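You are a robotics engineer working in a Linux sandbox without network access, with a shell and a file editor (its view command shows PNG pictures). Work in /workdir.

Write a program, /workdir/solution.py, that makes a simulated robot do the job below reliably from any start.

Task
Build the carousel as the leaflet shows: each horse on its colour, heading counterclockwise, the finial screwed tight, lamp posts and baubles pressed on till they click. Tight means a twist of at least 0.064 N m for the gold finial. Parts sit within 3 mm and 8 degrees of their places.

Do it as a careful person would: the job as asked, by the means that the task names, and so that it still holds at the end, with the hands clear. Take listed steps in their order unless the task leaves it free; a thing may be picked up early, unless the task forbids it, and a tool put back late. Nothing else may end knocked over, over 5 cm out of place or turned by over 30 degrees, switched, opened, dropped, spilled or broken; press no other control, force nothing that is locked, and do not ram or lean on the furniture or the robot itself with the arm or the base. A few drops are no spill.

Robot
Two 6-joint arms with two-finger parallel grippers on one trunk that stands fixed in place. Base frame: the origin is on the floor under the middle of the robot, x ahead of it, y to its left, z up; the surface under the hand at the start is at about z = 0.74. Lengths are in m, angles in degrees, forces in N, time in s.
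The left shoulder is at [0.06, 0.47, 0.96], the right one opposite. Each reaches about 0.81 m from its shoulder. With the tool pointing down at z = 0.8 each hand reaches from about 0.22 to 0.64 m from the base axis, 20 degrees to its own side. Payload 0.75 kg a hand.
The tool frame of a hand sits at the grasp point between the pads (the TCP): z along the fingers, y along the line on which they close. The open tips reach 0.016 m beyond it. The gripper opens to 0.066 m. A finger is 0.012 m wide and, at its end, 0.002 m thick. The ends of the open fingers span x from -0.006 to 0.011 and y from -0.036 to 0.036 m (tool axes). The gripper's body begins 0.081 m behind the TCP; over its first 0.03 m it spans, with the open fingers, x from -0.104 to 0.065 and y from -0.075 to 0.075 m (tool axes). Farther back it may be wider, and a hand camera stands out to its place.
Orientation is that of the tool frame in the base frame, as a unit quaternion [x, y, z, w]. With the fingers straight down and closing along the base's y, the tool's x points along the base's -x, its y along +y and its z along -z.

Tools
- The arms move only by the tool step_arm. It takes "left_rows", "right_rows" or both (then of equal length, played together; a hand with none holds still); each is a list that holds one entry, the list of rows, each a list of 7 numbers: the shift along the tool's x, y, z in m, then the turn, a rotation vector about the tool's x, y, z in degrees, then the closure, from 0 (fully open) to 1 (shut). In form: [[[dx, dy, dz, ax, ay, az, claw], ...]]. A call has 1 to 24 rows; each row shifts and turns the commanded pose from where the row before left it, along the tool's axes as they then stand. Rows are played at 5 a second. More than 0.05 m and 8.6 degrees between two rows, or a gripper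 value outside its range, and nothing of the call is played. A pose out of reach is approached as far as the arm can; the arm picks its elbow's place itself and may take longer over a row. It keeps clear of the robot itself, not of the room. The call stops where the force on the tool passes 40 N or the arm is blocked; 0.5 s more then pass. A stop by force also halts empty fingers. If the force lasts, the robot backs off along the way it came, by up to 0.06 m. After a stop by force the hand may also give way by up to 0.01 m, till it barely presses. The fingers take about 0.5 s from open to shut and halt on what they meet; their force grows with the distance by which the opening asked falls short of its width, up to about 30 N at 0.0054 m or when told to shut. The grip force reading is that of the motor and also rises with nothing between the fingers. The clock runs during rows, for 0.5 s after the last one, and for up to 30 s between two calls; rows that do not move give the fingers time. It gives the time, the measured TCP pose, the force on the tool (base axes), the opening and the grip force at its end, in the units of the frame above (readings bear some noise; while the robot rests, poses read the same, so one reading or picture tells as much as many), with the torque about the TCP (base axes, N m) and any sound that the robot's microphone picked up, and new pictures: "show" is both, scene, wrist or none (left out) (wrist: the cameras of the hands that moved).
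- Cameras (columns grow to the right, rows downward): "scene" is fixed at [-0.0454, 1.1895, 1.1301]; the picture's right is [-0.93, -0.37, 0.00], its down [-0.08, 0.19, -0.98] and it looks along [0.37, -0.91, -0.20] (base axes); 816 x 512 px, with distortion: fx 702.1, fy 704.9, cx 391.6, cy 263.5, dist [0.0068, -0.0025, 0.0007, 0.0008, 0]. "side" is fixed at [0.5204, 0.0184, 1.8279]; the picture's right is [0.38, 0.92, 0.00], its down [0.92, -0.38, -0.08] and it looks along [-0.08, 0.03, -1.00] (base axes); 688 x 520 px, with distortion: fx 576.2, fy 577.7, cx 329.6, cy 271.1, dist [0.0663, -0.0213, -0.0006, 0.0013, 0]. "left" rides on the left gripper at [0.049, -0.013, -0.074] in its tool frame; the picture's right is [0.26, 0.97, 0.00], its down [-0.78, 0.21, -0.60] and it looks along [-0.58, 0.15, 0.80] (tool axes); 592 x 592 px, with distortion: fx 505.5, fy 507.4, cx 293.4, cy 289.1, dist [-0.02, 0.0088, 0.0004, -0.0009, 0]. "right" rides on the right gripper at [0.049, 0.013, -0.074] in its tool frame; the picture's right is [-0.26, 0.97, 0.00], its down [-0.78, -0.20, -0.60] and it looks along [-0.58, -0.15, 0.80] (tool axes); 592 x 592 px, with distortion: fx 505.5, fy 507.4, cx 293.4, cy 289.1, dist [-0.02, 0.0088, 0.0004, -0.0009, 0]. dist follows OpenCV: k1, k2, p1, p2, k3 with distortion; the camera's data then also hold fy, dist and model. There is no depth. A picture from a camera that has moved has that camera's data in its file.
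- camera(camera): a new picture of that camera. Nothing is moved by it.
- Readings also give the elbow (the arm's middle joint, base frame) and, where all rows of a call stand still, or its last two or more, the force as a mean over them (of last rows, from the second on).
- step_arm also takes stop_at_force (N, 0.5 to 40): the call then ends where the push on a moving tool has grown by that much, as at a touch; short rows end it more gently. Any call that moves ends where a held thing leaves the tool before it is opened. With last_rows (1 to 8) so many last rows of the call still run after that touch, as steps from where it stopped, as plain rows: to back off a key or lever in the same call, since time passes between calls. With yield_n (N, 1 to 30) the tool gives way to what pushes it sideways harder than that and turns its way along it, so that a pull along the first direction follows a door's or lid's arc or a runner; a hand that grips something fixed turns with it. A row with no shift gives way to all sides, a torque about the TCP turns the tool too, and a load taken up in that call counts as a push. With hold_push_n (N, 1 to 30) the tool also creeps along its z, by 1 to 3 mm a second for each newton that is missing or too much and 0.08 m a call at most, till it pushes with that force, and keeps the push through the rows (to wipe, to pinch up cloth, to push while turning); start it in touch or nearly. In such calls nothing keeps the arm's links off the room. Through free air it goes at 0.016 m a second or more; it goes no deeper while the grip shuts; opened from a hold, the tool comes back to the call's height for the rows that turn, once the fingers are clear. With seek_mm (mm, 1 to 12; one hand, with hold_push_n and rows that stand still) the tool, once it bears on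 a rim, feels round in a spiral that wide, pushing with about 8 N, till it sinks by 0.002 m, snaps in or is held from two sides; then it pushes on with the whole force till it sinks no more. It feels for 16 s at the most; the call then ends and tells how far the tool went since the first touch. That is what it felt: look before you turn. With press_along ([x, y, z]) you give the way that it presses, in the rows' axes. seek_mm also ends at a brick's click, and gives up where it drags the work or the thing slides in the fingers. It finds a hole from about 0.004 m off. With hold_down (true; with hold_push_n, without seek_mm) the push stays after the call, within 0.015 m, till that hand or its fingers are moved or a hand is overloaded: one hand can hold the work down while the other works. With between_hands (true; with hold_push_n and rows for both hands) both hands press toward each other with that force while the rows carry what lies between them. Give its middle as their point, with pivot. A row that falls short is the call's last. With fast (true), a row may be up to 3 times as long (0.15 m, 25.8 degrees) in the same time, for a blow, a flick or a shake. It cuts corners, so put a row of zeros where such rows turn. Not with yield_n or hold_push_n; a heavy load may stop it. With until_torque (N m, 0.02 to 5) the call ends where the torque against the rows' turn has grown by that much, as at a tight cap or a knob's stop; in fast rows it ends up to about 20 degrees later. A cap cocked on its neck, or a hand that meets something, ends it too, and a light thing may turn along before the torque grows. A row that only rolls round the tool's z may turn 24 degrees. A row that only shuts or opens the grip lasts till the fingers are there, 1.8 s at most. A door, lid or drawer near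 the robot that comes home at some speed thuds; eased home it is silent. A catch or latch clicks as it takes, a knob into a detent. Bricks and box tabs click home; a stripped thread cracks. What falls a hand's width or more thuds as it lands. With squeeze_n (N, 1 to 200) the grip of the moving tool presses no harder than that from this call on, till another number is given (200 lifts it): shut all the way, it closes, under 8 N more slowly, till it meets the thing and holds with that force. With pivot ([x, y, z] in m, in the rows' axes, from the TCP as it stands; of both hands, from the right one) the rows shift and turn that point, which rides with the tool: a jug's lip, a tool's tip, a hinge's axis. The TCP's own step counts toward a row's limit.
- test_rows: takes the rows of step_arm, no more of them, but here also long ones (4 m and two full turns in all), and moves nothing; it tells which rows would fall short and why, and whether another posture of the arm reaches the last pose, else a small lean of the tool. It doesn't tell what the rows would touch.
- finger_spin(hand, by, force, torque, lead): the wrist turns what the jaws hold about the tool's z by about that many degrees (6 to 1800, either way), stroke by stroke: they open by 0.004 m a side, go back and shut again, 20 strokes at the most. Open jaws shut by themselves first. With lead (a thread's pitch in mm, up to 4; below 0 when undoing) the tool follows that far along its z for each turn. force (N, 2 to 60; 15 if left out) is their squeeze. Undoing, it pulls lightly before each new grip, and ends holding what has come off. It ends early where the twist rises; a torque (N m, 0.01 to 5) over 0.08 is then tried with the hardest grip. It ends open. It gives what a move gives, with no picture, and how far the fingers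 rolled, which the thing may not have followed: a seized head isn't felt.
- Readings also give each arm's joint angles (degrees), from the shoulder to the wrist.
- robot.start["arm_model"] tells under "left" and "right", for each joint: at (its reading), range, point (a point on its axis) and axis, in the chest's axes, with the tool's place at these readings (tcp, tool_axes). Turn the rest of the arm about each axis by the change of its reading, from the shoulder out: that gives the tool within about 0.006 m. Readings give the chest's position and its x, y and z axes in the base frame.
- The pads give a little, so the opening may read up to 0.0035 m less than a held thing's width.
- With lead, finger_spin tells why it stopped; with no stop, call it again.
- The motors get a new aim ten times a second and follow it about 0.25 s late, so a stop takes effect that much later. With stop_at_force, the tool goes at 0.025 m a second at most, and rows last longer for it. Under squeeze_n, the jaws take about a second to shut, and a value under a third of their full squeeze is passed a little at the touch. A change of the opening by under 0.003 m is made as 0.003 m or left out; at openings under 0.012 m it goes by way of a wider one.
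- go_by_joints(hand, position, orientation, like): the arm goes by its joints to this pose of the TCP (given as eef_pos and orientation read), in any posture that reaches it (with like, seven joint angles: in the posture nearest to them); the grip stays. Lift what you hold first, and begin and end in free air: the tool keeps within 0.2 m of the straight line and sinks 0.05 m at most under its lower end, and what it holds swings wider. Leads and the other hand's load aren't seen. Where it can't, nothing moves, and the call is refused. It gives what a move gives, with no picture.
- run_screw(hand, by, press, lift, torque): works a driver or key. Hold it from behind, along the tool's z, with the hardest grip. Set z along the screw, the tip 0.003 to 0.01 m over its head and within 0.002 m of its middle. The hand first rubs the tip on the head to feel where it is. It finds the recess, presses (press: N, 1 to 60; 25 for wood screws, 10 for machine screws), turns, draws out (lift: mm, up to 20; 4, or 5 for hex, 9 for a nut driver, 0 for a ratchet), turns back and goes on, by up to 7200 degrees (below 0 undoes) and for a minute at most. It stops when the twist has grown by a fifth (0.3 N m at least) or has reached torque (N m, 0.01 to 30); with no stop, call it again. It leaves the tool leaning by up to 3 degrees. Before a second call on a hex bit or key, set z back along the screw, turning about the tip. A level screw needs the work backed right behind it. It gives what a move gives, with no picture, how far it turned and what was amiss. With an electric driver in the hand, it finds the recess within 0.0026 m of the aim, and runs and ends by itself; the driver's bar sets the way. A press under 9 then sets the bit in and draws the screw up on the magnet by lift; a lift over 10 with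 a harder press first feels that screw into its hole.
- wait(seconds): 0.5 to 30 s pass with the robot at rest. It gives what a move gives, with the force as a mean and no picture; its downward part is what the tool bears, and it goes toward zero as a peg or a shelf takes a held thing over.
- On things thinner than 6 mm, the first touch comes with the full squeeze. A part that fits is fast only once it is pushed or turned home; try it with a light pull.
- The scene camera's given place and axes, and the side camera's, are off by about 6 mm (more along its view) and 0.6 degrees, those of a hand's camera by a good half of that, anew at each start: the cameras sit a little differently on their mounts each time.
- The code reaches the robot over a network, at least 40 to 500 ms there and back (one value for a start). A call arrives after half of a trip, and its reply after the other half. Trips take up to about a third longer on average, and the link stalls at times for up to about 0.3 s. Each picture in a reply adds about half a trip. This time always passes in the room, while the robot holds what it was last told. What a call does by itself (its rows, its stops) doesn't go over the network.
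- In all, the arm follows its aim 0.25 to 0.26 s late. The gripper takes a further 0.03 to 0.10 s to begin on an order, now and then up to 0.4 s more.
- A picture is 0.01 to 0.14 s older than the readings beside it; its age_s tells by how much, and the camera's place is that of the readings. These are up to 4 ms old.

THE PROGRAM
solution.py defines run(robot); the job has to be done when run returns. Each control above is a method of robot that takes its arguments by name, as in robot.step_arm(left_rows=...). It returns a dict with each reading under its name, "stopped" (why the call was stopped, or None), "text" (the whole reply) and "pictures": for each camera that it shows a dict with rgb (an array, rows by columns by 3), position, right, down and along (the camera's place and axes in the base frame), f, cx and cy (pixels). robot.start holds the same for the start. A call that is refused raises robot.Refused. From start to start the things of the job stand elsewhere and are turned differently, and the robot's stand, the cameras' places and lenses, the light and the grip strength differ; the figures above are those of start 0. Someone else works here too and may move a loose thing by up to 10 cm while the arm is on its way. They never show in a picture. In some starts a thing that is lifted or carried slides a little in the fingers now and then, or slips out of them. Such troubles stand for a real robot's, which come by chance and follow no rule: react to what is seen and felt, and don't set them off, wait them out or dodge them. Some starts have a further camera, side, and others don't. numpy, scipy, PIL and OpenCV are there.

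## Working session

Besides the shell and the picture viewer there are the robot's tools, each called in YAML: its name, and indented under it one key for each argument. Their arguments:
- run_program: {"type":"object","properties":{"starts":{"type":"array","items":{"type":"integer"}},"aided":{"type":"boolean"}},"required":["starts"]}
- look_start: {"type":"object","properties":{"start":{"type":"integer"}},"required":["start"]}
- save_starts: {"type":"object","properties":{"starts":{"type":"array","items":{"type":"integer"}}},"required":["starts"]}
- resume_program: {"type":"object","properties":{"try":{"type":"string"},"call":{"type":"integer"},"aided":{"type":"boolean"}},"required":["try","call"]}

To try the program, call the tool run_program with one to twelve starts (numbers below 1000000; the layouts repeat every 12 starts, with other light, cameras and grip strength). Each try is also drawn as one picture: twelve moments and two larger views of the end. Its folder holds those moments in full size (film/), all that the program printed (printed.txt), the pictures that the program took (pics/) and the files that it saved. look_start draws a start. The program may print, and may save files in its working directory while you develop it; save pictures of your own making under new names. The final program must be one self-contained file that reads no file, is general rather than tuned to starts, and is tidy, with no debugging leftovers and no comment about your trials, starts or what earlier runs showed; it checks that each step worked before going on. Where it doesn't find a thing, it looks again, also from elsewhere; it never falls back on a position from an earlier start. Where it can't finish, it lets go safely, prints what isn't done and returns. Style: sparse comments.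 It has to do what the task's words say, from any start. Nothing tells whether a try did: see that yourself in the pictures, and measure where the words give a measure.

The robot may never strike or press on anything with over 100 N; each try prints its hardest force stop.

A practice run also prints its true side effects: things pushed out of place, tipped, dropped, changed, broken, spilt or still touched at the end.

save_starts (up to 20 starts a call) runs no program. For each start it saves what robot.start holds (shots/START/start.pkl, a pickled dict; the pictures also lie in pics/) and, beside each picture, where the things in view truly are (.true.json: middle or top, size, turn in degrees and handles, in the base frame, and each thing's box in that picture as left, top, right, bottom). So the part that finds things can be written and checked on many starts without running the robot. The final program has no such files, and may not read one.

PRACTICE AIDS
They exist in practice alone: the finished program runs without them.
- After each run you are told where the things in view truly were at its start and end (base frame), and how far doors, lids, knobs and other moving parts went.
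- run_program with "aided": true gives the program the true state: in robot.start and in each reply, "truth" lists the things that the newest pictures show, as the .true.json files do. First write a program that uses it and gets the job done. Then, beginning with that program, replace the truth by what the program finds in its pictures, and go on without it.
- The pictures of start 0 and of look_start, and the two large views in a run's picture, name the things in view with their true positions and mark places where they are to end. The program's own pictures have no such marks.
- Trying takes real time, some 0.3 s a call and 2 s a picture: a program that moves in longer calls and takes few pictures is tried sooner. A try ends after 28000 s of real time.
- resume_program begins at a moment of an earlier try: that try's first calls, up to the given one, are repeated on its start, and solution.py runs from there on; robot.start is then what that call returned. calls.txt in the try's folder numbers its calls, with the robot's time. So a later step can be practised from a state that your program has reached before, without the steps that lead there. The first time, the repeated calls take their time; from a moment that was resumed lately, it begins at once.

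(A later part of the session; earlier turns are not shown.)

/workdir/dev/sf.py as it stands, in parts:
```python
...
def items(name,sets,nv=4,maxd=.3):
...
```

run_program:
  starts: [276,277,278,279,280,281,282,283,284,285,286,287]

```text
start 276: the program ran to its end; ended at 2495 s after 1311 calls; force stops 0; side effects: none; picture: runs/049_start276/film.png
truly, at the start (base frame, m): pink horse middle [0.371, -0.019, 0.784], turned 127.0 degrees; teal horse middle [0.383, 0.048, 0.784], turned -172.0 degrees; purple horse middle [0.53, -0.045, 0.789], turned -90.0 degrees; white horse middle [0.31, -0.138, 0.784], turned 173.0 degrees; lower column middle [0.474, -0.33, 0.765], turned -93.0 degrees; upper column middle [0.53, -0.195, 0.797], turned -90.0 degrees; striped canopy middle [0.39, 0.314, 0.772], turned -11.0 degrees; lamp post middle [0.653, -0.068, 0.753], turned -6.0 degrees; lamp post middle [0.578, -0.094, 0.759], turned -20.0 degrees; lamp post middle [0.605, 0.199, 0.759], turned -74.0 degrees; lamp post middle [0.578, -0.155, 0.759], turned 57.0 degrees; gold finial middle [0.404, 0.19, 0.752], turned 78.0 degrees; purple bauble middle [0.572, 0.396, 0.76], turned 142.0 degrees; purple bauble middle [0.627, 0.343, 0.763], turned -90.0 degrees; purple bauble middle [0.629, 0.073, 0.76], turned -143.0 degrees; purple bauble middle [0.666, 0.113, 0.748], turned -91.0 degrees
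truly, at the end (base frame, m): pink horse middle [0.477, 0.095, 0.824], turned -91.0 degrees; teal horse middle [0.53, 0.051, 0.824], turned 0.0 degrees; purple horse middle [0.573, 0.103, 0.824], turned 89.0 degrees; white horse middle [0.522, 0.147, 0.824], turned 180.0 degrees; lower column middle [0.526, 0.1, 0.805], turned -90.0 degrees; upper column middle [0.525, 0.1, 0.872], turned 3.0 degrees; striped canopy middle [0.526, 0.1, 0.893], turned 90.0 degrees; lamp post middle [0.478, 0.053, 0.813], turned -179.0 degrees; lamp post middle [0.572, 0.052, 0.813], turned 165.0 degrees; lamp post middle [0.479, 0.147, 0.813], turned 66.0 degrees; lamp post middle [0.573, 0.146, 0.813], turned 116.0 degrees; gold finial middle [0.525, 0.1, 0.933], turned -40.0 degrees; purple bauble middle [0.526, 0.046, 0.902], turned 179.0 degrees; purple bauble middle [0.525, 0.154, 0.902], turned 127.0 degrees; purple bauble middle [0.58, 0.1, 0.902], turned 69.0 degrees; purple bauble middle [0.472, 0.1, 0.902], turned 94.0 degrees
The carousel is built.

start 277: the program ran to its end; ended at 2085 s after 1204 calls; force stops 0; side effects: none; picture: runs/049_start277/film.png
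truly, at the start (base frame, m): pink horse middle [0.318, -0.239, 0.784], turned -108.0 degrees; teal horse middle [0.355, -0.107, 0.784], turned 8.0 degrees; purple horse middle [0.53, -0.245, 0.789], turned -90.0 degrees; white horse middle [0.325, -0.159, 0.784], turned -109.0 degrees; lower column middle [0.462, -0.452, 0.765], turned -54.0 degrees; upper column middle [0.355, -0.412, 0.757], turned -67.0 degrees; striped canopy middle [0.427, 0.092, 0.775], turned 3.0 degrees; lamp post middle [0.629, -0.318, 0.759], turned -18.0 degrees; lamp post middle [0.676, -0.306, 0.747], turned 38.0 degrees; lamp post middle [0.642, -0.192, 0.759], turned 58.0 degrees; lamp post middle [0.606, -0.402, 0.759], turned -65.0 degrees; gold finial middle [0.498, 0.212, 0.764], turned -125.0 degrees; purple bauble middle [0.565, 0.167, 0.76], turned 21.0 degrees; purple bauble middle [0.629, 0.172, 0.76], turned 72.0 degrees; purple bauble middle [0.638, -0.081, 0.76], turned -20.0 degrees; purple bauble middle [0.602, 0.09, 0.76], turned -58.0 degrees
truly, at the end (base frame, m): pink horse middle [0.479, -0.104, 0.824], turned -90.0 degrees; teal horse middle [0.531, -0.147, 0.824], turned 0.0 degrees; purple horse middle [0.575, -0.095, 0.824], turned 90.0 degrees; white horse middle [0.522, -0.051, 0.824], turned 179.0 degrees; lower column middle [0.527, -0.1, 0.805], turned 179.0 degrees; upper column middle [0.527, -0.1, 0.872], turned 179.0 degrees; striped canopy middle [0.526, -0.1, 0.893], turned -2.0 degrees; lamp post middle [0.574, -0.053, 0.813], turned 168.0 degrees; lamp post middle [0.479, -0.146, 0.813], turned -58.0 degrees; lamp post middle [0.48, -0.052, 0.813], turned 81.0 degrees; lamp post middle [0.573, -0.147, 0.813], turned 164.0 degrees; gold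 finial middle [0.527, -0.1, 0.933], turned 60.0 degrees; purple bauble middle [0.528, -0.046, 0.902], turned 129.0 degrees; purple bauble middle [0.472, -0.098, 0.902], turned 101.0 degrees; purple bauble middle [0.58, -0.101, 0.902], turned 157.0 degrees; purple bauble middle [0.525, -0.154, 0.902], turned 88.0 degrees
Trouble: the teal horse does not sit well.
The carousel is built.

start 278: the program ran to its end; ended at 1795 s after 1065 calls; force stops 0; side effects: none; picture: runs/049_start278/film.png
truly, at the start (base frame, m): pink horse middle [0.345, -0.15, 0.784], turned 109.0 degrees; teal horse middle [0.322, -0.049, 0.784], turned -11.0 degrees; purple horse middle [0.358, 0.06, 0.784], turned 22.0 degrees; white horse middle [0.38, 0.003, 0.784], turned -103.0 degrees; lower column middle [0.37, -0.184, 0.757], turned 96.0 degrees; upper column middle [0.53, -0.195, 0.797], turned -90.0 degrees; striped canopy middle [0.51, 0.28, 0.775], turned -90.0 degrees; lamp post middle [0.644, 0.205, 0.759], turned -1.0 degrees; lamp post middle [0.62, -0.033, 0.759], turned -63.0 degrees; lamp post middle [0.558, -0.124, 0.759], turned 64.0 degrees; lamp post middle [0.655, -0.138, 0.753], turned -15.0 degrees; gold finial middle [0.389, 0.24, 0.752], turned -166.0 degrees; purple bauble middle [0.6, 0.386, 0.76], turned -147.0 degrees; purple bauble middle [0.627, 0.343, 0.763], turned -90.0 degrees; purple bauble middle [0.649, 0.311, 0.76], turned -89.0 degrees; purple bauble middle [0.627, 0.239, 0.763], turned -90.0 degrees
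truly, at the end (base frame, m): pink horse middle [0.477, 0.096, 0.824], turned -90.0 degrees; teal horse middle [0.53, 0.052, 0.824], turned 0.0 degrees; purple horse middle [0.573, 0.104, 0.824], turned 90.0 degrees; white horse middle [0.521, 0.148, 0.824], turned 180.0 degrees; lower column middle [0.525, 0.1, 0.805], turned 179.0 degrees; upper column middle [0.526, 0.1, 0.872], turned -2.0 degrees; striped canopy middle [0.526, 0.1, 0.893], turned 0.0 degrees; lamp post middle [0.478, 0.147, 0.813], turned -161.0 degrees; lamp post middle [0.572, 0.053, 0.813], turned -58.0 degrees; lamp post middle [0.572, 0.147, 0.813], turned 156.0 degrees; lamp post middle [0.478, 0.053, 0.813], turned -176.0 degrees; gold finial middle [0.526, 0.1, 0.933], turned 79.0 degrees; purple bauble middle [0.526, 0.154, 0.902], turned 67.0 degrees; purple bauble middle [0.58, 0.1, 0.902], turned -97.0 degrees; purple bauble middle [0.472, 0.1, 0.902], turned 85.0 degrees; purple bauble middle [0.526, 0.046, 0.902], turned -140.0 degrees
The carousel is built.

start 279: the program ran to its end; ended at 2866 s after 1520 calls; force stops 0; side effects: none; picture: runs/049_start279/film.png
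truly, at the start (base frame, m): pink horse middle [0.465, -0.33, 0.789], turned -90.0 degrees; teal horse middle [0.367, -0.179, 0.784], turned -165.0 degrees; purple horse middle [0.357, -0.128, 0.784], turned -171.0 degrees; white horse middle [0.53, -0.33, 0.789], turned -90.0 degrees; lower column middle [0.448, -0.455, 0.765], turned 107.0 degrees; upper column middle [0.329, -0.313, 0.792], turned -138.0 degrees; striped canopy middle [0.468, 0.081, 0.775], turned 105.0 degrees; lamp post middle [0.664, -0.267, 0.747], turned -12.0 degrees; lamp post middle [0.636, -0.108, 0.759], turned 29.0 degrees; lamp post middle [0.642, -0.144, 0.757], turned 25.0 degrees; lamp post middle [0.653, -0.39, 0.755], turned -14.0 degrees; gold finial middle [0.536, 0.221, 0.764], turned -2.0 degrees; purple bauble middle [0.569, 0.195, 0.76], turned -167.0 degrees; purple bauble middle [0.627, 0.184, 0.76], turned -134.0 degrees; purple bauble middle [0.593, 0.114, 0.76], turned -75.0 degrees; purple bauble middle [0.59, -0.201, 0.76], turned -106.0 degrees
truly, at the end (base frame, m): pink horse middle [0.478, -0.104, 0.824], turned -92.0 degrees; teal horse middle [0.529, -0.149, 0.824], turned -2.0 degrees; purple horse middle [0.574, -0.099, 0.824], turned 88.0 degrees; white horse middle [0.523, -0.053, 0.824], turned 178.0 degrees; lower column middle [0.526, -0.101, 0.805], turned 178.0 degrees; upper column middle [0.526, -0.101, 0.872], turned -1.0 degrees; striped canopy middle [0.526, -0.101, 0.893], turned 91.0 degrees; lamp post middle [0.481, -0.053, 0.813], turned -59.0 degrees; lamp post middle [0.477, -0.147, 0.813], turned -23.0 degrees; lamp post middle [0.571, -0.15, 0.813], turned 171.0 degrees; lamp post middle [0.575, -0.056, 0.813], turned 174.0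 degrees; gold finial middle [0.526, -0.101, 0.933], turned 62.0 degrees; purple bauble middle [0.525, -0.047, 0.902], turned 102.0 degrees; purple bauble middle [0.472, -0.101, 0.902], turned 134.0 degrees; purple bauble middle [0.58, -0.1, 0.902], turned -165.0 degrees; purple bauble middle [0.527, -0.155, 0.902], turned -132.0 degrees
Trouble: the lamp post is not where it was.
Trouble: the lamp post slipped out of the hand.
Trouble: the lower column is not in its place.
Trouble: the canopy does not sit well.
Trouble: the canopy does not sit well.
Trouble: the canopy does not sit well.
The carousel is built.

start 280: the program ran to its end; ended at 1864 s after 1111 calls; force stops 0; side effects: none; picture: runs/049_start280/film.png
truly, at the start (base frame, m): pink horse middle [0.403, -0.268, 0.784], turned 68.0 degrees; teal horse middle [0.465, -0.145, 0.789], turned -90.0 degrees; purple horse middle [0.53, -0.145, 0.789], turned -90.0 degrees; white horse middle [0.53, -0.23, 0.789], turned -90.0 degrees; lower column middle [0.329, -0.373, 0.765], turned -146.0 degrees; upper column middle [0.341, -0.063, 0.792], turned 151.0 degrees; striped canopy middle [0.51, 0.18, 0.775], turned -90.0 degrees; lamp post middle [0.656, -0.185, 0.753], turned -60.0 degrees; lamp post middle [0.625, -0.068, 0.759], turned -22.0 degrees; lamp post middle [0.64, -0.222, 0.759], turned -74.0 degrees; lamp post middle [0.615, -0.302, 0.759], turned -3.0 degrees; gold finial middle [0.475, 0.308, 0.764], turned -32.0 degrees; purple bauble middle [0.611, 0.281, 0.76], turned 17.0 degrees; purple bauble middle [0.564, 0.297, 0.76], turned 66.0 degrees; purple bauble middle [0.682, 0.232, 0.748], turned 82.0 degrees; purple bauble middle [0.637, 0.094, 0.76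], turned -37.0 degrees
truly, at the end (base frame, m): pink horse middle [0.478, -0.004, 0.824], turned -90.0 degrees; teal horse middle [0.53, -0.048, 0.824], turned 0.0 degrees; purple horse middle [0.574, 0.005, 0.824], turned 90.0 degrees; white horse middle [0.521, 0.048, 0.824], turned 180.0 degrees; lower column middle [0.525, 0.0, 0.805], turned 90.0 degrees; upper column middle [0.525, 0.0, 0.872], turned 178.0 degrees; striped canopy middle [0.525, 0.0, 0.893], turned 0.0 degrees; lamp post middle [0.478, -0.047, 0.813], turned 88.0 degrees; lamp post middle [0.479, 0.047, 0.813], turned 171.0 degrees; lamp post middle [0.572, -0.047, 0.813], turned -117.0 degrees; lamp post middle [0.573, 0.047, 0.813], turned 162.0 degrees; gold finial middle [0.525, 0.0, 0.933], turned 28.0 degrees; purple bauble middle [0.579, 0.0, 0.902], turned 98.0 degrees; purple bauble middle [0.525, -0.054, 0.902], turned 163.0 degrees; purple bauble middle [0.525, 0.054, 0.902], turned -156.0 degrees; purple bauble middle [0.471, 0.0, 0.902], turned 93.0 degrees
The carousel is built.

start 281: the program ran to its end; ended at 2486 s after 1545 calls; force stops 0; side effects: none; picture: runs/049_start281/film.png
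truly, at the start (base frame, m): pink horse middle [0.465, -0.23, 0.789], turned -90.0 degrees; teal horse middle [0.357, 0.0, 0.784], turned 0.0 degrees; purple horse middle [0.402, -0.081, 0.784], turned -87.0 degrees; white horse middle [0.53, -0.23, 0.789], turned -90.0 degrees; lower column middle [0.414, -0.408, 0.765], turned 160.0 degrees; upper column middle [0.342, -0.184, 0.757], turned 81.0 degrees; striped canopy middle [0.422, 0.226, 0.775], turned 16.0 degrees; lamp post middle [0.566, -0.174, 0.759], turned 9.0 degrees; lamp post middle [0.662, -0.084, 0.747], turned 0.0 degrees; lamp post middle [0.667, -0.178, 0.747], turned -28.0 degrees; lamp post middle [0.59, -0.267, 0.759], turned -14.0 degrees; gold finial middle [0.511, 0.344, 0.749], turned -162.0 degrees; purple bauble middle [0.601, 0.297, 0.76], turned 120.0 degrees; purple bauble middle [0.626, 0.233, 0.76], turned -10.0 degrees; purple bauble middle [0.631, 0.013, 0.76], turned -102.0 degrees; purple bauble middle [0.671, 0.133, 0.748], turned 112.0 degrees
truly, at the end (base frame, m): pink horse middle [0.477, -0.003, 0.824], turned -91.0 degrees; teal horse middle [0.529, -0.048, 0.824], turned -1.0 degrees; purple horse middle [0.573, 0.005, 0.824], turned 90.0 degrees; white horse middle [0.521, 0.049, 0.824], turned 180.0 degrees; lower column middle [0.525, 0.0, 0.805], turned -90.0 degrees; upper column middle [0.525, 0.0, 0.872], turned -92.0 degrees; striped canopy middle [0.525, 0.0, 0.893], turned -90.0 degrees; lamp post middle [0.478, 0.048, 0.813], turned -21.0 degrees; lamp post middle [0.478, -0.046, 0.813], turned 55.0 degrees; lamp post middle [0.572, 0.047, 0.813], turned 174.0 degrees; lamp post middle [0.572, -0.047, 0.813], turned -137.0 degrees; gold finial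 middle [0.525, 0.0, 0.933], turned 89.0 degrees; purple bauble middle [0.579, 0.0, 0.902], turned 86.0 degrees; purple bauble middle [0.525, 0.054, 0.902], turned 77.0 degrees; purple bauble middle [0.525, -0.054, 0.902], turned 107.0 degrees; purple bauble middle [0.471, 0.0, 0.902], turned -88.0 degrees
Trouble: the bauble slipped out of the hand.
Trouble: the right hand falls short.
Trouble: the right hand falls short.
Trouble: the lamp post slipped out of the hand.
Trouble: the left hand falls short.
Trouble: the left hand falls short.
The carousel is built.

start 282: the program ran to its end; ended at 1955 s after 1166 calls; force stops 0; side effects: none; picture: runs/049_start282/film.png
truly, at the start (base frame, m): pink horse middle [0.357, -0.256, 0.784], turned -129.0 degrees; teal horse middle [0.353, -0.022, 0.784], turned 3.0 degrees; purple horse middle [0.405, -0.149, 0.784], turned -46.0 degrees; white horse middle [0.343, -0.086, 0.784], turned -165.0 degrees; lower column middle [0.451, -0.403, 0.765], turned 129.0 degrees; upper column middle [0.53, -0.295, 0.797], turned -90.0 degrees; striped canopy middle [0.396, 0.218, 0.772], turned -94.0 degrees; lamp post middle [0.644, 0.066, 0.759], turned -47.0 degrees; lamp post middle [0.592, -0.216, 0.759], turned -76.0 degrees; lamp post middle [0.559, -0.217, 0.759], turned -43.0 degrees; lamp post middle [0.635, -0.3, 0.759], turned -29.0 degrees; gold finial middle [0.509, 0.359, 0.752], turned -173.0 degrees; purple bauble middle [0.627, 0.295, 0.763], turned -90.0 degrees; purple bauble middle [0.591, 0.278, 0.76], turned -4.0 degrees; purple bauble middle [0.662, 0.105, 0.748], turned 35.0 degrees; purple bauble middle [0.623, -0.149, 0.76], turned 114.0 degrees
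truly, at the end (base frame, m): pink horse middle [0.477, -0.004, 0.824], turned -90.0 degrees; teal horse middle [0.53, -0.048, 0.824], turned 0.0 degrees; purple horse middle [0.573, 0.005, 0.824], turned 90.0 degrees; white horse middle [0.521, 0.048, 0.824], turned 179.0 degrees; lower column middle [0.525, 0.0, 0.805], turned 177.0 degrees; upper column middle [0.525, 0.0, 0.872], turned -4.0 degrees; striped canopy middle [0.525, 0.0, 0.893], turned 0.0 degrees; lamp post middle [0.572, 0.047, 0.813], turned 151.0 degrees; lamp post middle [0.478, 0.047, 0.813], turned -151.0 degrees; lamp post middle [0.478, -0.047, 0.813], turned -74.0 degrees; lamp post middle [0.572, -0.047, 0.813], turned 165.0 degrees; gold finial middle [0.525, 0.0, 0.933], turned 68.0 degrees; purple bauble middle [0.524, 0.054, 0.902], turned -130.0 degrees; purple bauble middle [0.579, 0.0, 0.902], turned 98.0 degrees; purple bauble middle [0.471, -0.001, 0.902], turned 41.0 degrees; purple bauble middle [0.525, -0.054, 0.902], turned 163.0 degrees
Trouble: the teal horse is not where it was.
The carousel is built.

start 283: the program ran to its end; ended at 1864 s after 1024 calls; force stops 0; side effects: none; picture: runs/049_start283/film.png
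truly, at the start (base frame, m): pink horse middle [0.411, -0.026, 0.784], turned 45.0 degrees; teal horse middle [0.412, 0.04, 0.784], turned 43.0 degrees; purple horse middle [0.406, -0.172, 0.784], turned -7.0 degrees; white horse middle [0.403, -0.133, 0.784], turned -170.0 degrees; lower column middle [0.47, -0.279, 0.765], turned 88.0 degrees; upper column middle [0.53, -0.195, 0.797], turned -90.0 degrees; striped canopy middle [0.447, 0.307, 0.775], turned 107.0 degrees; lamp post middle [0.601, -0.048, 0.759], turned -144.0 degrees; lamp post middle [0.565, -0.089, 0.759], turned -65.0 degrees; lamp post middle [0.622, -0.085, 0.759], turned -26.0 degrees; lamp post middle [0.634, -0.186, 0.759], turned 68.0 degrees; gold finial middle [0.552, 0.473, 0.749], turned 177.0 degrees; purple bauble middle [0.598, 0.362, 0.76], turned -37.0 degrees; purple bauble middle [0.583, 0.398, 0.76], turned -165.0 degrees; purple bauble middle [0.637, -0.044, 0.76], turned 77.0 degrees; purple bauble middle [0.571, 0.288, 0.76], turned -107.0 degrees
truly, at the end (base frame, m): pink horse middle [0.478, 0.095, 0.824], turned -90.0 degrees; teal horse middle [0.53, 0.052, 0.824], turned 0.0 degrees; purple horse middle [0.573, 0.104, 0.824], turned 89.0 degrees; white horse middle [0.521, 0.148, 0.824], turned -180.0 degrees; lower column middle [0.526, 0.1, 0.805], turned 179.0 degrees; upper column middle [0.526, 0.1, 0.872], turned -2.0 degrees; striped canopy middle [0.526, 0.101, 0.893], turned -89.0 degrees; lamp post middle [0.478, 0.053, 0.813], turned -175.0 degrees; lamp post middle [0.572, 0.147, 0.813], turned 166.0 degrees; lamp post middle [0.572, 0.053, 0.813], turned -119.0 degrees; lamp post middle [0.478, 0.147, 0.813], turned -136.0 degrees; gold finial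 middle [0.526, 0.1, 0.933], turned 149.0 degrees; purple bauble middle [0.527, 0.047, 0.902], turned 176.0 degrees; purple bauble middle [0.525, 0.155, 0.902], turned 67.0 degrees; purple bauble middle [0.58, 0.102, 0.902], turned -167.0 degrees; purple bauble middle [0.472, 0.1, 0.902], turned 61.0 degrees
The carousel is built.

start 284: the program ran to its end; ended at 2475 s after 1294 calls; force stops 0; side effects: none; picture: runs/049_start284/film.png
truly, at the start (base frame, m): pink horse middle [0.333, -0.226, 0.784], turned 164.0 degrees; teal horse middle [0.346, -0.063, 0.784], turned -31.0 degrees; purple horse middle [0.292, -0.125, 0.784], turned 37.0 degrees; white horse middle [0.53, -0.23, 0.789], turned -90.0 degrees; lower column middle [0.401, -0.328, 0.765], turned 119.0 degrees; upper column middle [0.53, -0.295, 0.797], turned -90.0 degrees; striped canopy middle [0.51, 0.18, 0.775], turned -90.0 degrees; lamp post middle [0.557, -0.162, 0.759], turned 9.0 degrees; lamp post middle [0.663, -0.085, 0.753], turned 29.0 degrees; lamp post middle [0.635, -0.199, 0.759], turned 4.0 degrees; lamp post middle [0.573, -0.277, 0.759], turned 59.0 degrees; gold finial middle [0.51, 0.295, 0.769], turned -90.0 degrees; purple bauble middle [0.593, 0.289, 0.76], turned 138.0 degrees; purple bauble middle [0.659, 0.24, 0.751], turned 18.0 degrees; purple bauble middle [0.662, 0.075, 0.748], turned 81.0 degrees; purple bauble middle [0.575, -0.11, 0.76], turned 162.0 degrees
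truly, at the end (base frame, m): pink horse middle [0.476, -0.006, 0.824], turned -90.0 degrees; teal horse middle [0.529, -0.049, 0.824], turned 0.0 degrees; purple horse middle [0.572, 0.004, 0.824], turned 90.0 degrees; white horse middle [0.516, 0.047, 0.824], turned -180.0 degrees; lower column middle [0.524, -0.001, 0.805], turned -2.0 degrees; upper column middle [0.524, -0.001, 0.872], turned -2.0 degrees; striped canopy middle [0.525, -0.001, 0.893], turned 0.0 degrees; lamp post middle [0.571, 0.046, 0.813], turned -92.0 degrees; lamp post middle [0.477, 0.046, 0.813], turned -91.0 degrees; lamp post middle [0.477, -0.048, 0.813], turned 80.0 degrees; lamp post middle [0.571, -0.048, 0.813], turned -145.0 degrees; gold finial middle [0.525, -0.001, 0.933], turned 35.0 degrees; purple bauble middle [0.525, -0.055, 0.902], turned -101.0 degrees; purple bauble middle [0.471, -0.001, 0.902], turned -30.0 degrees; purple bauble middle [0.579, -0.001, 0.902], turned 129.0 degrees; purple bauble middle [0.524, 0.053, 0.902], turned 77.0 degrees
Trouble: the lamp post slipped out of the hand.
Trouble: the white horse does not sit well.
The carousel is built.

start 285: the program ran to its end; ended at 1996 s after 1258 calls; force stops 0; side effects: none; picture: runs/049_start285/film.png
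truly, at the start (base frame, m): pink horse middle [0.386, -0.015, 0.784], turned 70.0 degrees; teal horse middle [0.465, -0.145, 0.789], turned -90.0 degrees; purple horse middle [0.342, -0.16, 0.784], turned 114.0 degrees; white horse middle [0.53, -0.23, 0.789], turned -90.0 degrees; lower column middle [0.431, -0.381, 0.757], turned -5.0 degrees; upper column middle [0.53, -0.295, 0.797], turned -90.0 degrees; striped canopy middle [0.406, 0.203, 0.773], turned 93.0 degrees; lamp post middle [0.577, 0.113, 0.759], turned 35.0 degrees; lamp post middle [0.555, -0.183, 0.759], turned 83.0 degrees; lamp post middle [0.651, -0.153, 0.755], turned 6.0 degrees; lamp post middle [0.558, -0.255, 0.759], turned -55.0 degrees; gold finial middle [0.41, 0.088, 0.749], turned 105.0 degrees; purple bauble middle [0.584, 0.232, 0.76], turned -172.0 degrees; purple bauble middle [0.634, 0.276, 0.76], turned -100.0 degrees; purple bauble middle [0.642, 0.027, 0.76], turned -60.0 degrees; purple bauble middle [0.585, -0.125, 0.76], turned 156.0 degrees
truly, at the end (base frame, m): pink horse middle [0.477, -0.005, 0.824], turned -90.0 degrees; teal horse middle [0.529, -0.048, 0.824], turned -1.0 degrees; purple horse middle [0.573, 0.004, 0.824], turned 89.0 degrees; white horse middle [0.521, 0.048, 0.824], turned 179.0 degrees; lower column middle [0.525, -0.001, 0.805], turned 89.0 degrees; upper column middle [0.525, -0.001, 0.872], turned -3.0 degrees; striped canopy middle [0.524, 0.0, 0.893], turned 0.0 degrees; lamp post middle [0.571, -0.048, 0.813], turned 84.0 degrees; lamp post middle [0.478, 0.047, 0.813], turned 97.0 degrees; lamp post middle [0.572, 0.046, 0.813], turned 145.0 degrees; lamp post middle [0.477, -0.047, 0.813], turned 116.0 degrees; gold finial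 middle [0.525, -0.001, 0.933], turned -20.0 degrees; purple bauble middle [0.525, -0.054, 0.902], turned 179.0 degrees; purple bauble middle [0.578, 0.0, 0.902], turned 104.0 degrees; purple bauble middle [0.47, -0.001, 0.902], turned 106.0 degrees; purple bauble middle [0.524, 0.054, 0.902], turned -64.0 degrees
The carousel is built.

start 286: the program ran to its end; ended at 2014 s after 1185 calls; force stops 0; side effects: none; picture: runs/049_start286/film.png
truly, at the start (base frame, m): pink horse middle [0.465, -0.33, 0.789], turned -90.0 degrees; teal horse middle [0.353, -0.358, 0.784], turned -132.0 degrees; purple horse middle [0.53, -0.245, 0.789], turned -90.0 degrees; white horse middle [0.409, -0.142, 0.784], turned -89.0 degrees; lower column middle [0.335, -0.426, 0.765], turned 145.0 degrees; upper column middle [0.33, -0.144, 0.792], turned -158.0 degrees; striped canopy middle [0.51, 0.08, 0.775], turned -90.0 degrees; lamp post middle [0.645, -0.139, 0.759], turned -38.0 degrees; lamp post middle [0.635, -0.051, 0.759], turned 67.0 degrees; lamp post middle [0.597, -0.205, 0.759], turned -11.0 degrees; lamp post middle [0.625, -0.373, 0.759], turned -20.0 degrees; gold finial middle [0.462, 0.202, 0.764], turned 78.0 degrees; purple bauble middle [0.598, 0.19, 0.76], turned -122.0 degrees; purple bauble middle [0.612, 0.152, 0.76], turned -23.0 degrees; purple bauble middle [0.677, 0.144, 0.748], turned -25.0 degrees; purple bauble middle [0.674, -0.213, 0.748], turned 178.0 degrees
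truly, at the end (base frame, m): pink horse middle [0.477, -0.104, 0.824], turned -90.0 degrees; teal horse middle [0.53, -0.148, 0.824], turned 0.0 degrees; purple horse middle [0.574, -0.095, 0.824], turned 90.0 degrees; white horse middle [0.521, -0.051, 0.824], turned 180.0 degrees; lower column middle [0.525, -0.099, 0.805], turned 89.0 degrees; upper column middle [0.525, -0.099, 0.872], turned -2.0 degrees; striped canopy middle [0.525, -0.099, 0.893], turned -90.0 degrees; lamp post middle [0.572, -0.053, 0.813], turned -176.0 degrees; lamp post middle [0.478, -0.146, 0.813], turned -15.0 degrees; lamp post middle [0.478, -0.052, 0.813], turned 152.0 degrees; lamp post middle [0.572, -0.147, 0.813], turned -103.0 degrees; gold finial middle [0.525, -0.099, 0.933], turned 3.0 degrees; purple bauble middle [0.471, -0.099, 0.902], turned 96.0 degrees; purple bauble middle [0.579, -0.099, 0.902], turned -84.0 degrees; purple bauble middle [0.525, -0.153, 0.902], turned -18.0 degrees; purple bauble middle [0.525, -0.045, 0.902], turned 30.0 degrees
Trouble: the right elbow went past straight.
Trouble: the lower column is not where it was.
The carousel is built.

start 287: the program ran to its end; ended at 2173 s after 1371 calls; force stops 0; side effects: none; picture: runs/049_start287/film.png
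truly, at the start (base frame, m): pink horse middle [0.465, -0.33, 0.789], turned -90.0 degrees; teal horse middle [0.405, -0.218, 0.784], turned -37.0 degrees; purple horse middle [0.365, -0.373, 0.784], turned -63.0 degrees; white horse middle [0.53, -0.33, 0.789], turned -90.0 degrees; lower column middle [0.472, -0.478, 0.765], turned -68.0 degrees; upper column middle [0.338, -0.098, 0.757], turned -109.0 degrees; striped canopy middle [0.51, 0.08, 0.775], turned -90.0 degrees; lamp post middle [0.571, -0.21, 0.759], turned -52.0 degrees; lamp post middle [0.569, -0.243, 0.759], turned 79.0 degrees; lamp post middle [0.612, -0.221, 0.759], turned 12.0 degrees; lamp post middle [0.608, -0.394, 0.759], turned -60.0 degrees; gold finial middle [0.547, 0.258, 0.757], turned 91.0 degrees; purple bauble middle [0.606, 0.209, 0.76], turned -130.0 degrees; purple bauble middle [0.612, 0.151, 0.76], turned -35.0 degrees; purple bauble middle [0.639, -0.063, 0.76], turned -92.0 degrees; purple bauble middle [0.641, -0.14, 0.76], turned 56.0 degrees
truly, at the end (base frame, m): pink horse middle [0.478, -0.104, 0.824], turned -90.0 degrees; teal horse middle [0.531, -0.147, 0.824], turned 0.0 degrees; purple horse middle [0.574, -0.095, 0.824], turned 90.0 degrees; white horse middle [0.522, -0.051, 0.824], turned -180.0 degrees; lower column middle [0.526, -0.1, 0.805], turned 180.0 degrees; upper column middle [0.526, -0.1, 0.872], turned 89.0 degrees; striped canopy middle [0.526, -0.1, 0.893], turned -179.0 degrees; lamp post middle [0.573, -0.147, 0.813], turned -96.0 degrees; lamp post middle [0.573, -0.053, 0.813], turned 169.0 degrees; lamp post middle [0.479, -0.147, 0.813], turned 132.0 degrees; lamp post middle [0.479, -0.053, 0.813], turned 171.0 degrees;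 gold finial middle [0.526, -0.1, 0.933], turned -28.0 degrees; purple bauble middle [0.58, -0.099, 0.902], turned -101.0 degrees; purple bauble middle [0.526, -0.154, 0.902], turned -58.0 degrees; purple bauble middle [0.525, -0.046, 0.902], turned 171.0 degrees; purple bauble middle [0.472, -0.1, 0.902], turned 140.0 degrees
Trouble: the teal horse is not in its place.
Trouble: no teal horse is to be found.
Trouble: no teal horse is to be found.
Trouble: no teal horse is to be found.
The carousel is built.
```

```bash
cd /workdir; cmp solution.py solution_049.py && cmp solution.py runs/049_start287/solution.py && echo "solution.py is the tested file"; cat > /tmp/m49.py <<'E'
import numpy as np
# mm, degrees: horses pink teal purple white | lower upper canopy | posts | finial | baubles
D={276:"477 95 -91 530 51 0 573 103 89 522 147 180|526 100 -90 525 100 3 526 100 90|478 53 572 52 479 147 573 146|525 100|526 46 525 154 580 100 472 100",
277:"479 -104 -90 531 -147 0 575 -95 90 522 -51 179|527 -100 179 527 -100 179 526 -100 -2|574 -53 479 -146 480 -52 573 -147|527 -100|528 -46 472 -98 580 -101 525 -154",
278:"477 96 -90 530 52 0 573 104 90 521 148 180|525 100 179 526 100 -2 526 100 0|478 147 572 53 572 147 478 53|526 100|526 154 580 100 472 100 526 46",
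279:"478 -104 -92 529 -149 -2 574 -99 88 523 -53 178|526 -101 178 526 -101 -1 526 -101 91|481 -53 477 -147 571 -150 575 -56|526 -101|525 -47 472 -101 580 -100 527 -155",
280:"478 -4 -90 530 -48 0 574 5 90 521 48 180|525 0 90 525 0 178 525 0 0|478 -47 479 47 572 -47 573 47|525 0|579 0 525 -54 525 54 471 0",
281:"477 -3 -91 529 -48 -1 573 5 90 521 49 180|525 0 -90 525 0 -92 525 0 -90|478 48 478 -46 572 47 572 -47|525 0|579 0 525 54 525 -54 471 0",
282:"477 -4 -90 530 -48 0 573 5 90 521 48 179|525 0 177 525 0 -4 525 0 0|572 47 478 47 478 -47 572 -47|525 0|524 54 579 0 471 -1 525 -54",
283:"478 95 -90 530 52 0 573 104 89 521 148 -180|526 100 179 526 100 -2 526 101 -89|478 53 572 147 572 53 478 147|526 100|527 47 525 155 580 102 472 100",
284:"476 -6 -90 529 -49 0 572 4 90 516 47 -180|524 -1 -2 524 -1 -2 525 -1 0|571 46 477 46 477 -48 571 -48|525 -1|525 -55 471 -1 579 -1 524 53",
285:"477 -5 -90 529 -48 -1 573 4 89 521 48 179|525 -1 89 525 -1 -3 524 0 0|571 -48 478 47 572 46 477 -47|525 -1|525 -54 578 0 470 -1 524 54",
286:"477 -104 -90 530 -148 0 574 -95 90 521 -51 180|525 -99 89 525 -99 -2 525 -99 -90|572 -53 478 -146 478 -52 572 -147|525 -99|471 -99 579 -99 525 -153 525 -45",
287:"478 -104 -90 531 -147 0 574 -95 90 522 -51 -180|526 -100 180 526 -100 89 526 -100 -179|573 -147 573 -53 479 -147 479 -53|526 -100|580 -99 526 -154 525 -46 472 -100"}
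w=lambda a,p:(a+p/2)%p-p/2
for s,t in D.items():
    H,C,P,F,B=[np.array(x.split(),float).reshape(-1,n) for x,n in zip(t.split('|'),(3,3,2,2,2))]
    z=lambda A:A[:,0]+1j*A[:,1]; c=z(P).mean(); yaw=np.angle(-((z(P)-c)**4).mean())/4; L=lambda A:(z(A)-c)*np.exp(-1j*yaw); y=np.degrees(yaw)
    q=1j**np.arange(4); near=lambda A,p:np.abs(L(A)[:,None]-p*q).min(1).max()
    print(s,'horses mm',np.round(np.abs(L(H)-(48+4.3j)*q[[2,3,0,1]]),1),'deg %.0f'%np.abs(w(H[:,2]-y-[-90,0,90,180],360)).max(),
          '| stack %.1f mm %.0f deg | posts %.1f | baubles vs deck %.1f'%(max(np.abs(L(C)).max(),abs(L(F)[0])),np.abs(w(C[:,2]-y,90)).max(),near(P,47+47j),near(B,54)))
E
python3 /tmp/m49.py
```

```text
solution.py is the tested file
276 horses mm [0.8 0.8 0.6 0.6] deg 1 | stack 0.7 mm 4 deg | posts 0.0 | baubles vs deck 1.2
277 horses mm [0.9 0.9 0.8 0.8] deg 1 | stack 0.7 mm 1 deg | posts 0.0 | baubles vs deck 1.1
278 horses mm [0.3 0.7 0.3 0.3] deg 0 | stack 1.0 mm 2 deg | posts 0.0 | baubles vs deck 1.0
279 horses mm [0.1 0.8 0.1 0.6] deg 0 | stack 0.5 mm 3 deg | posts 0.4 | baubles vs deck 3.5
280 horses mm [0.5 0.5 1.1 0.5] deg 0 | stack 0.5 mm 2 deg | posts 0.4 | baubles vs deck 0.8
281 horses mm [0.5 0.5 0.5 0.5] deg 1 | stack 0.5 mm 2 deg | posts 0.4 | baubles vs deck 0.8
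282 horses mm [0.3 0.7 0.7 0.3] deg 1 | stack 0.0 mm 4 deg | posts 0.0 | baubles vs deck 1.0
283 horses mm [1.2 0.7 0.3 0.3] deg 1 | stack 1.4 mm 2 deg | posts 0.0 | baubles vs deck 2.2
284 horses mm [0.7 0.7 0.7 3.7] deg 0 | stack 1.0 mm 2 deg | posts 0.0 | baubles vs deck 1.0
285 horses mm [0.9 0.9 0.8 0.5] deg 1 | stack 0.7 mm 2 deg | posts 0.0 | baubles vs deck 1.2
286 horses mm [0.5 1.1 1.1 0.5] deg 0 | stack 0.5 mm 2 deg | posts 0.4 | baubles vs deck 0.8
287 horses mm [0.3 1.2 0.7 1. ] deg 0 | stack 0.0 mm 1 deg | posts 0.0 | baubles vs deck 1.0
```

View /workdir/runs/049_start284/film.png

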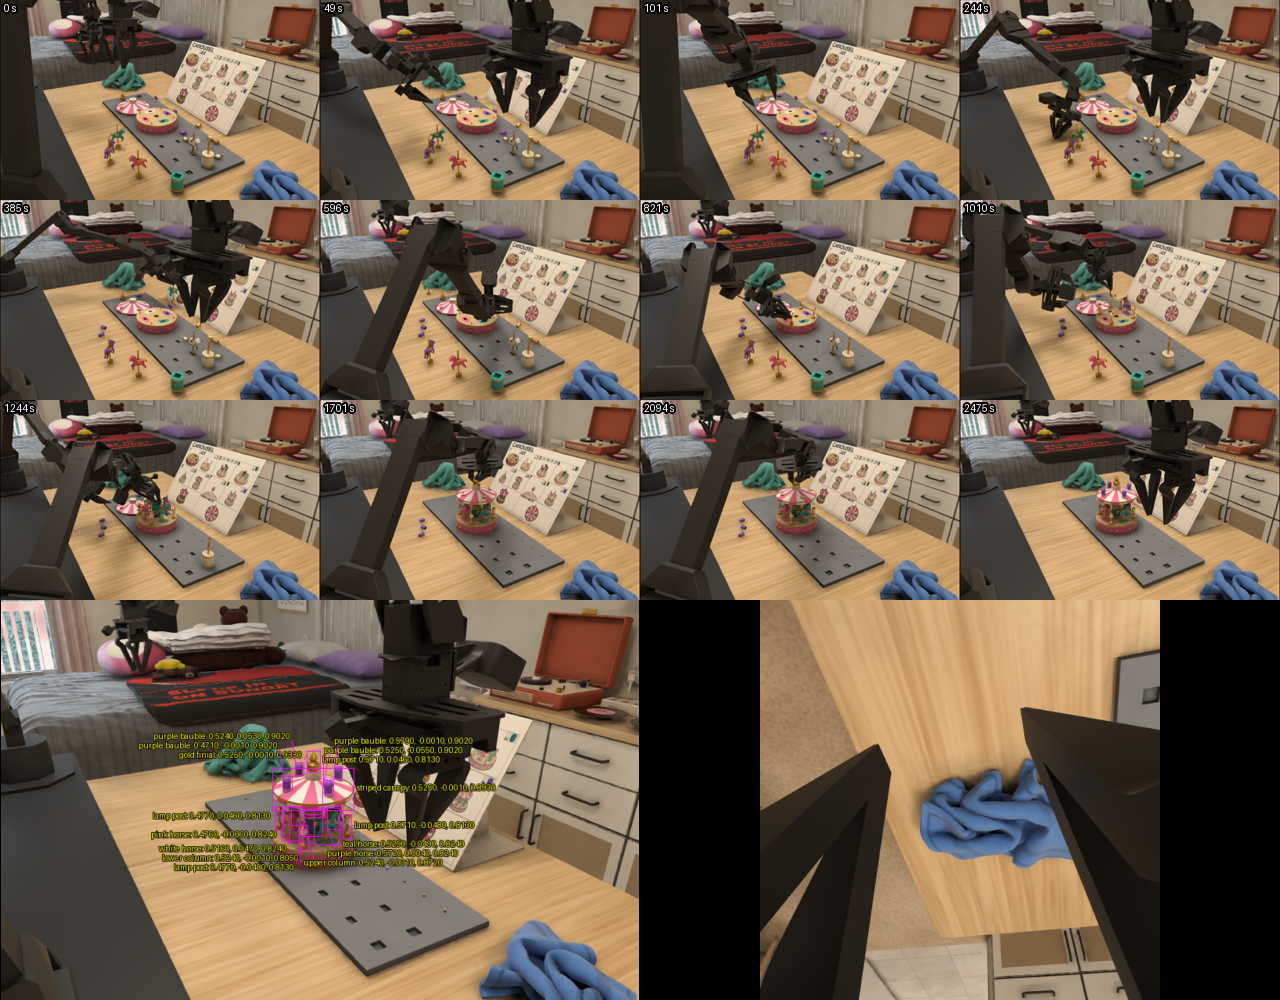

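View /workdir/runs/049_start287/film.png

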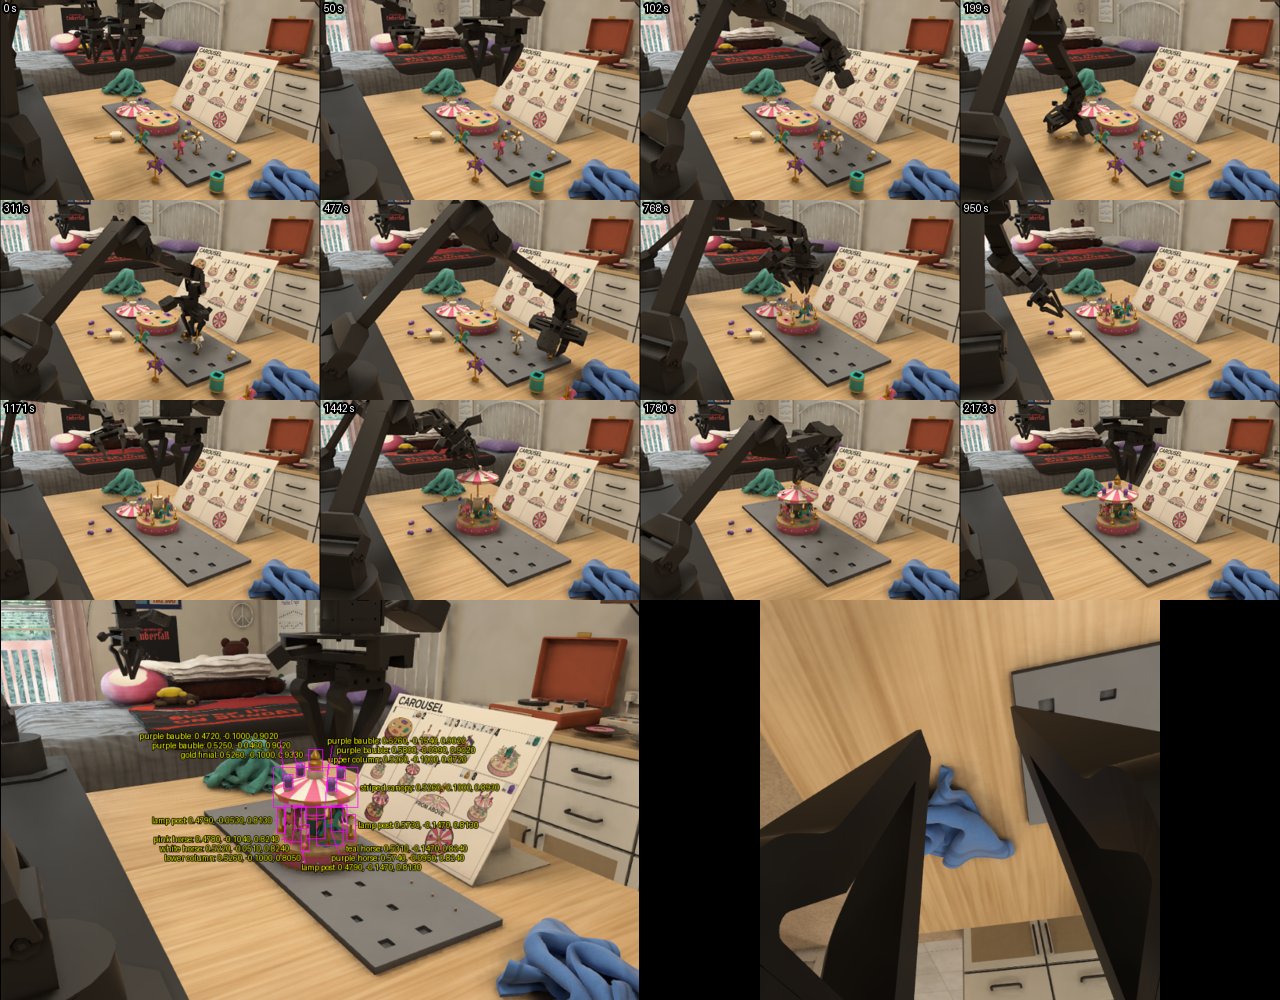

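View /workdir/runs/049_start279/film.png

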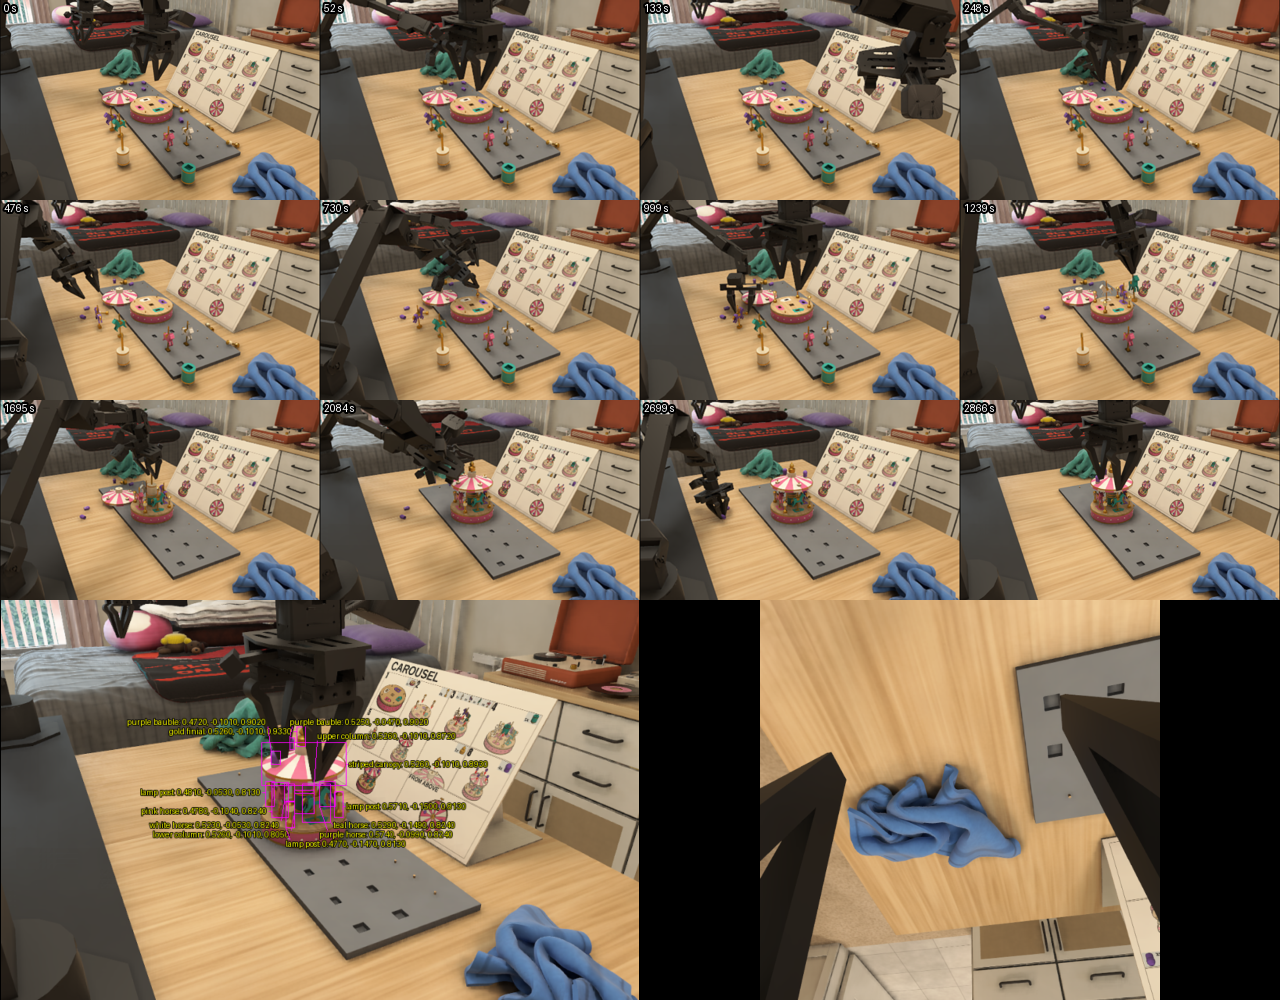

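View /workdir/runs/049_start282/film.png

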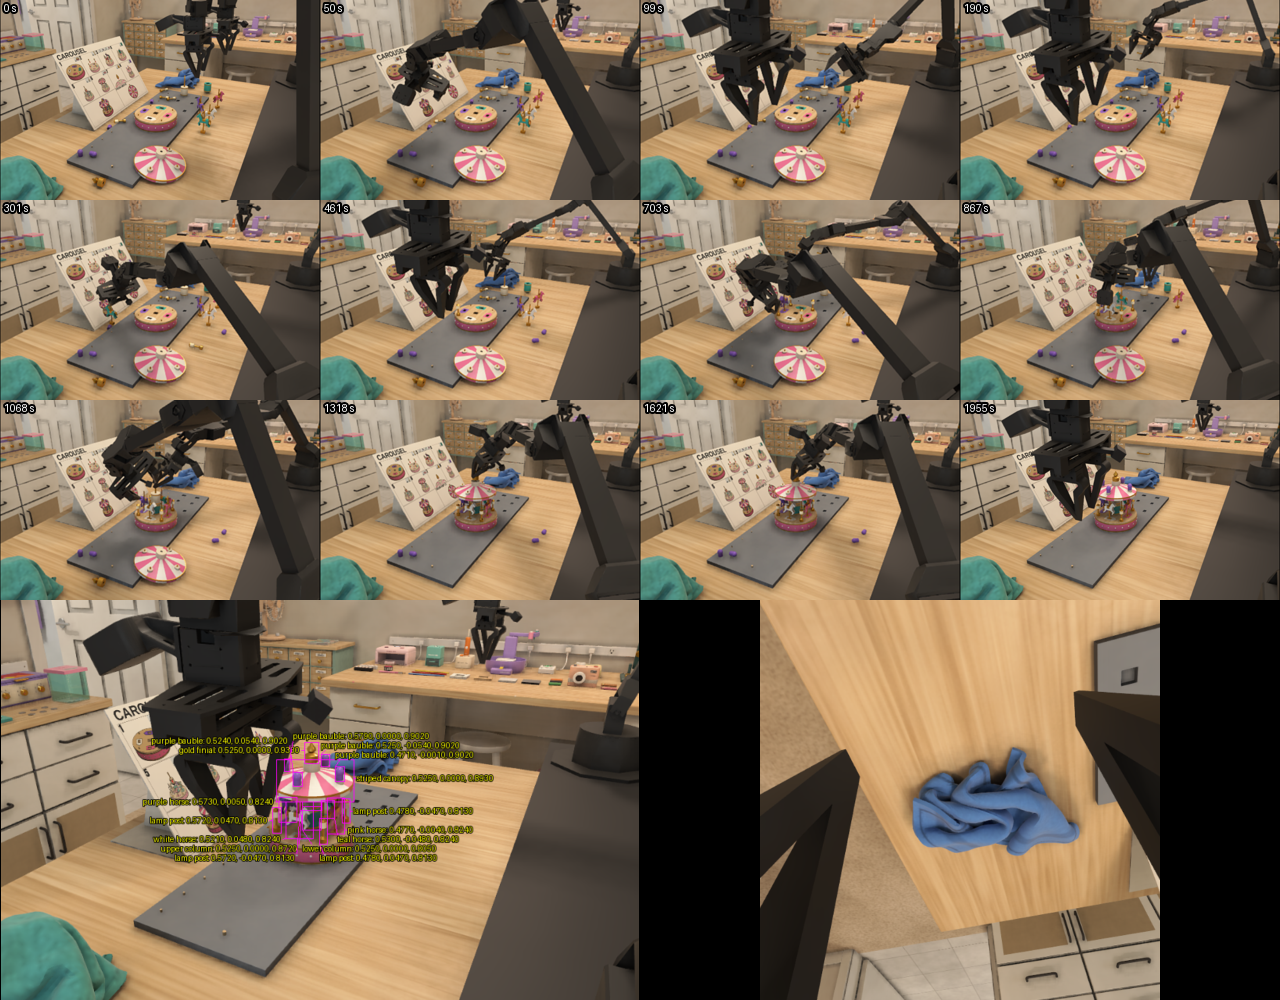

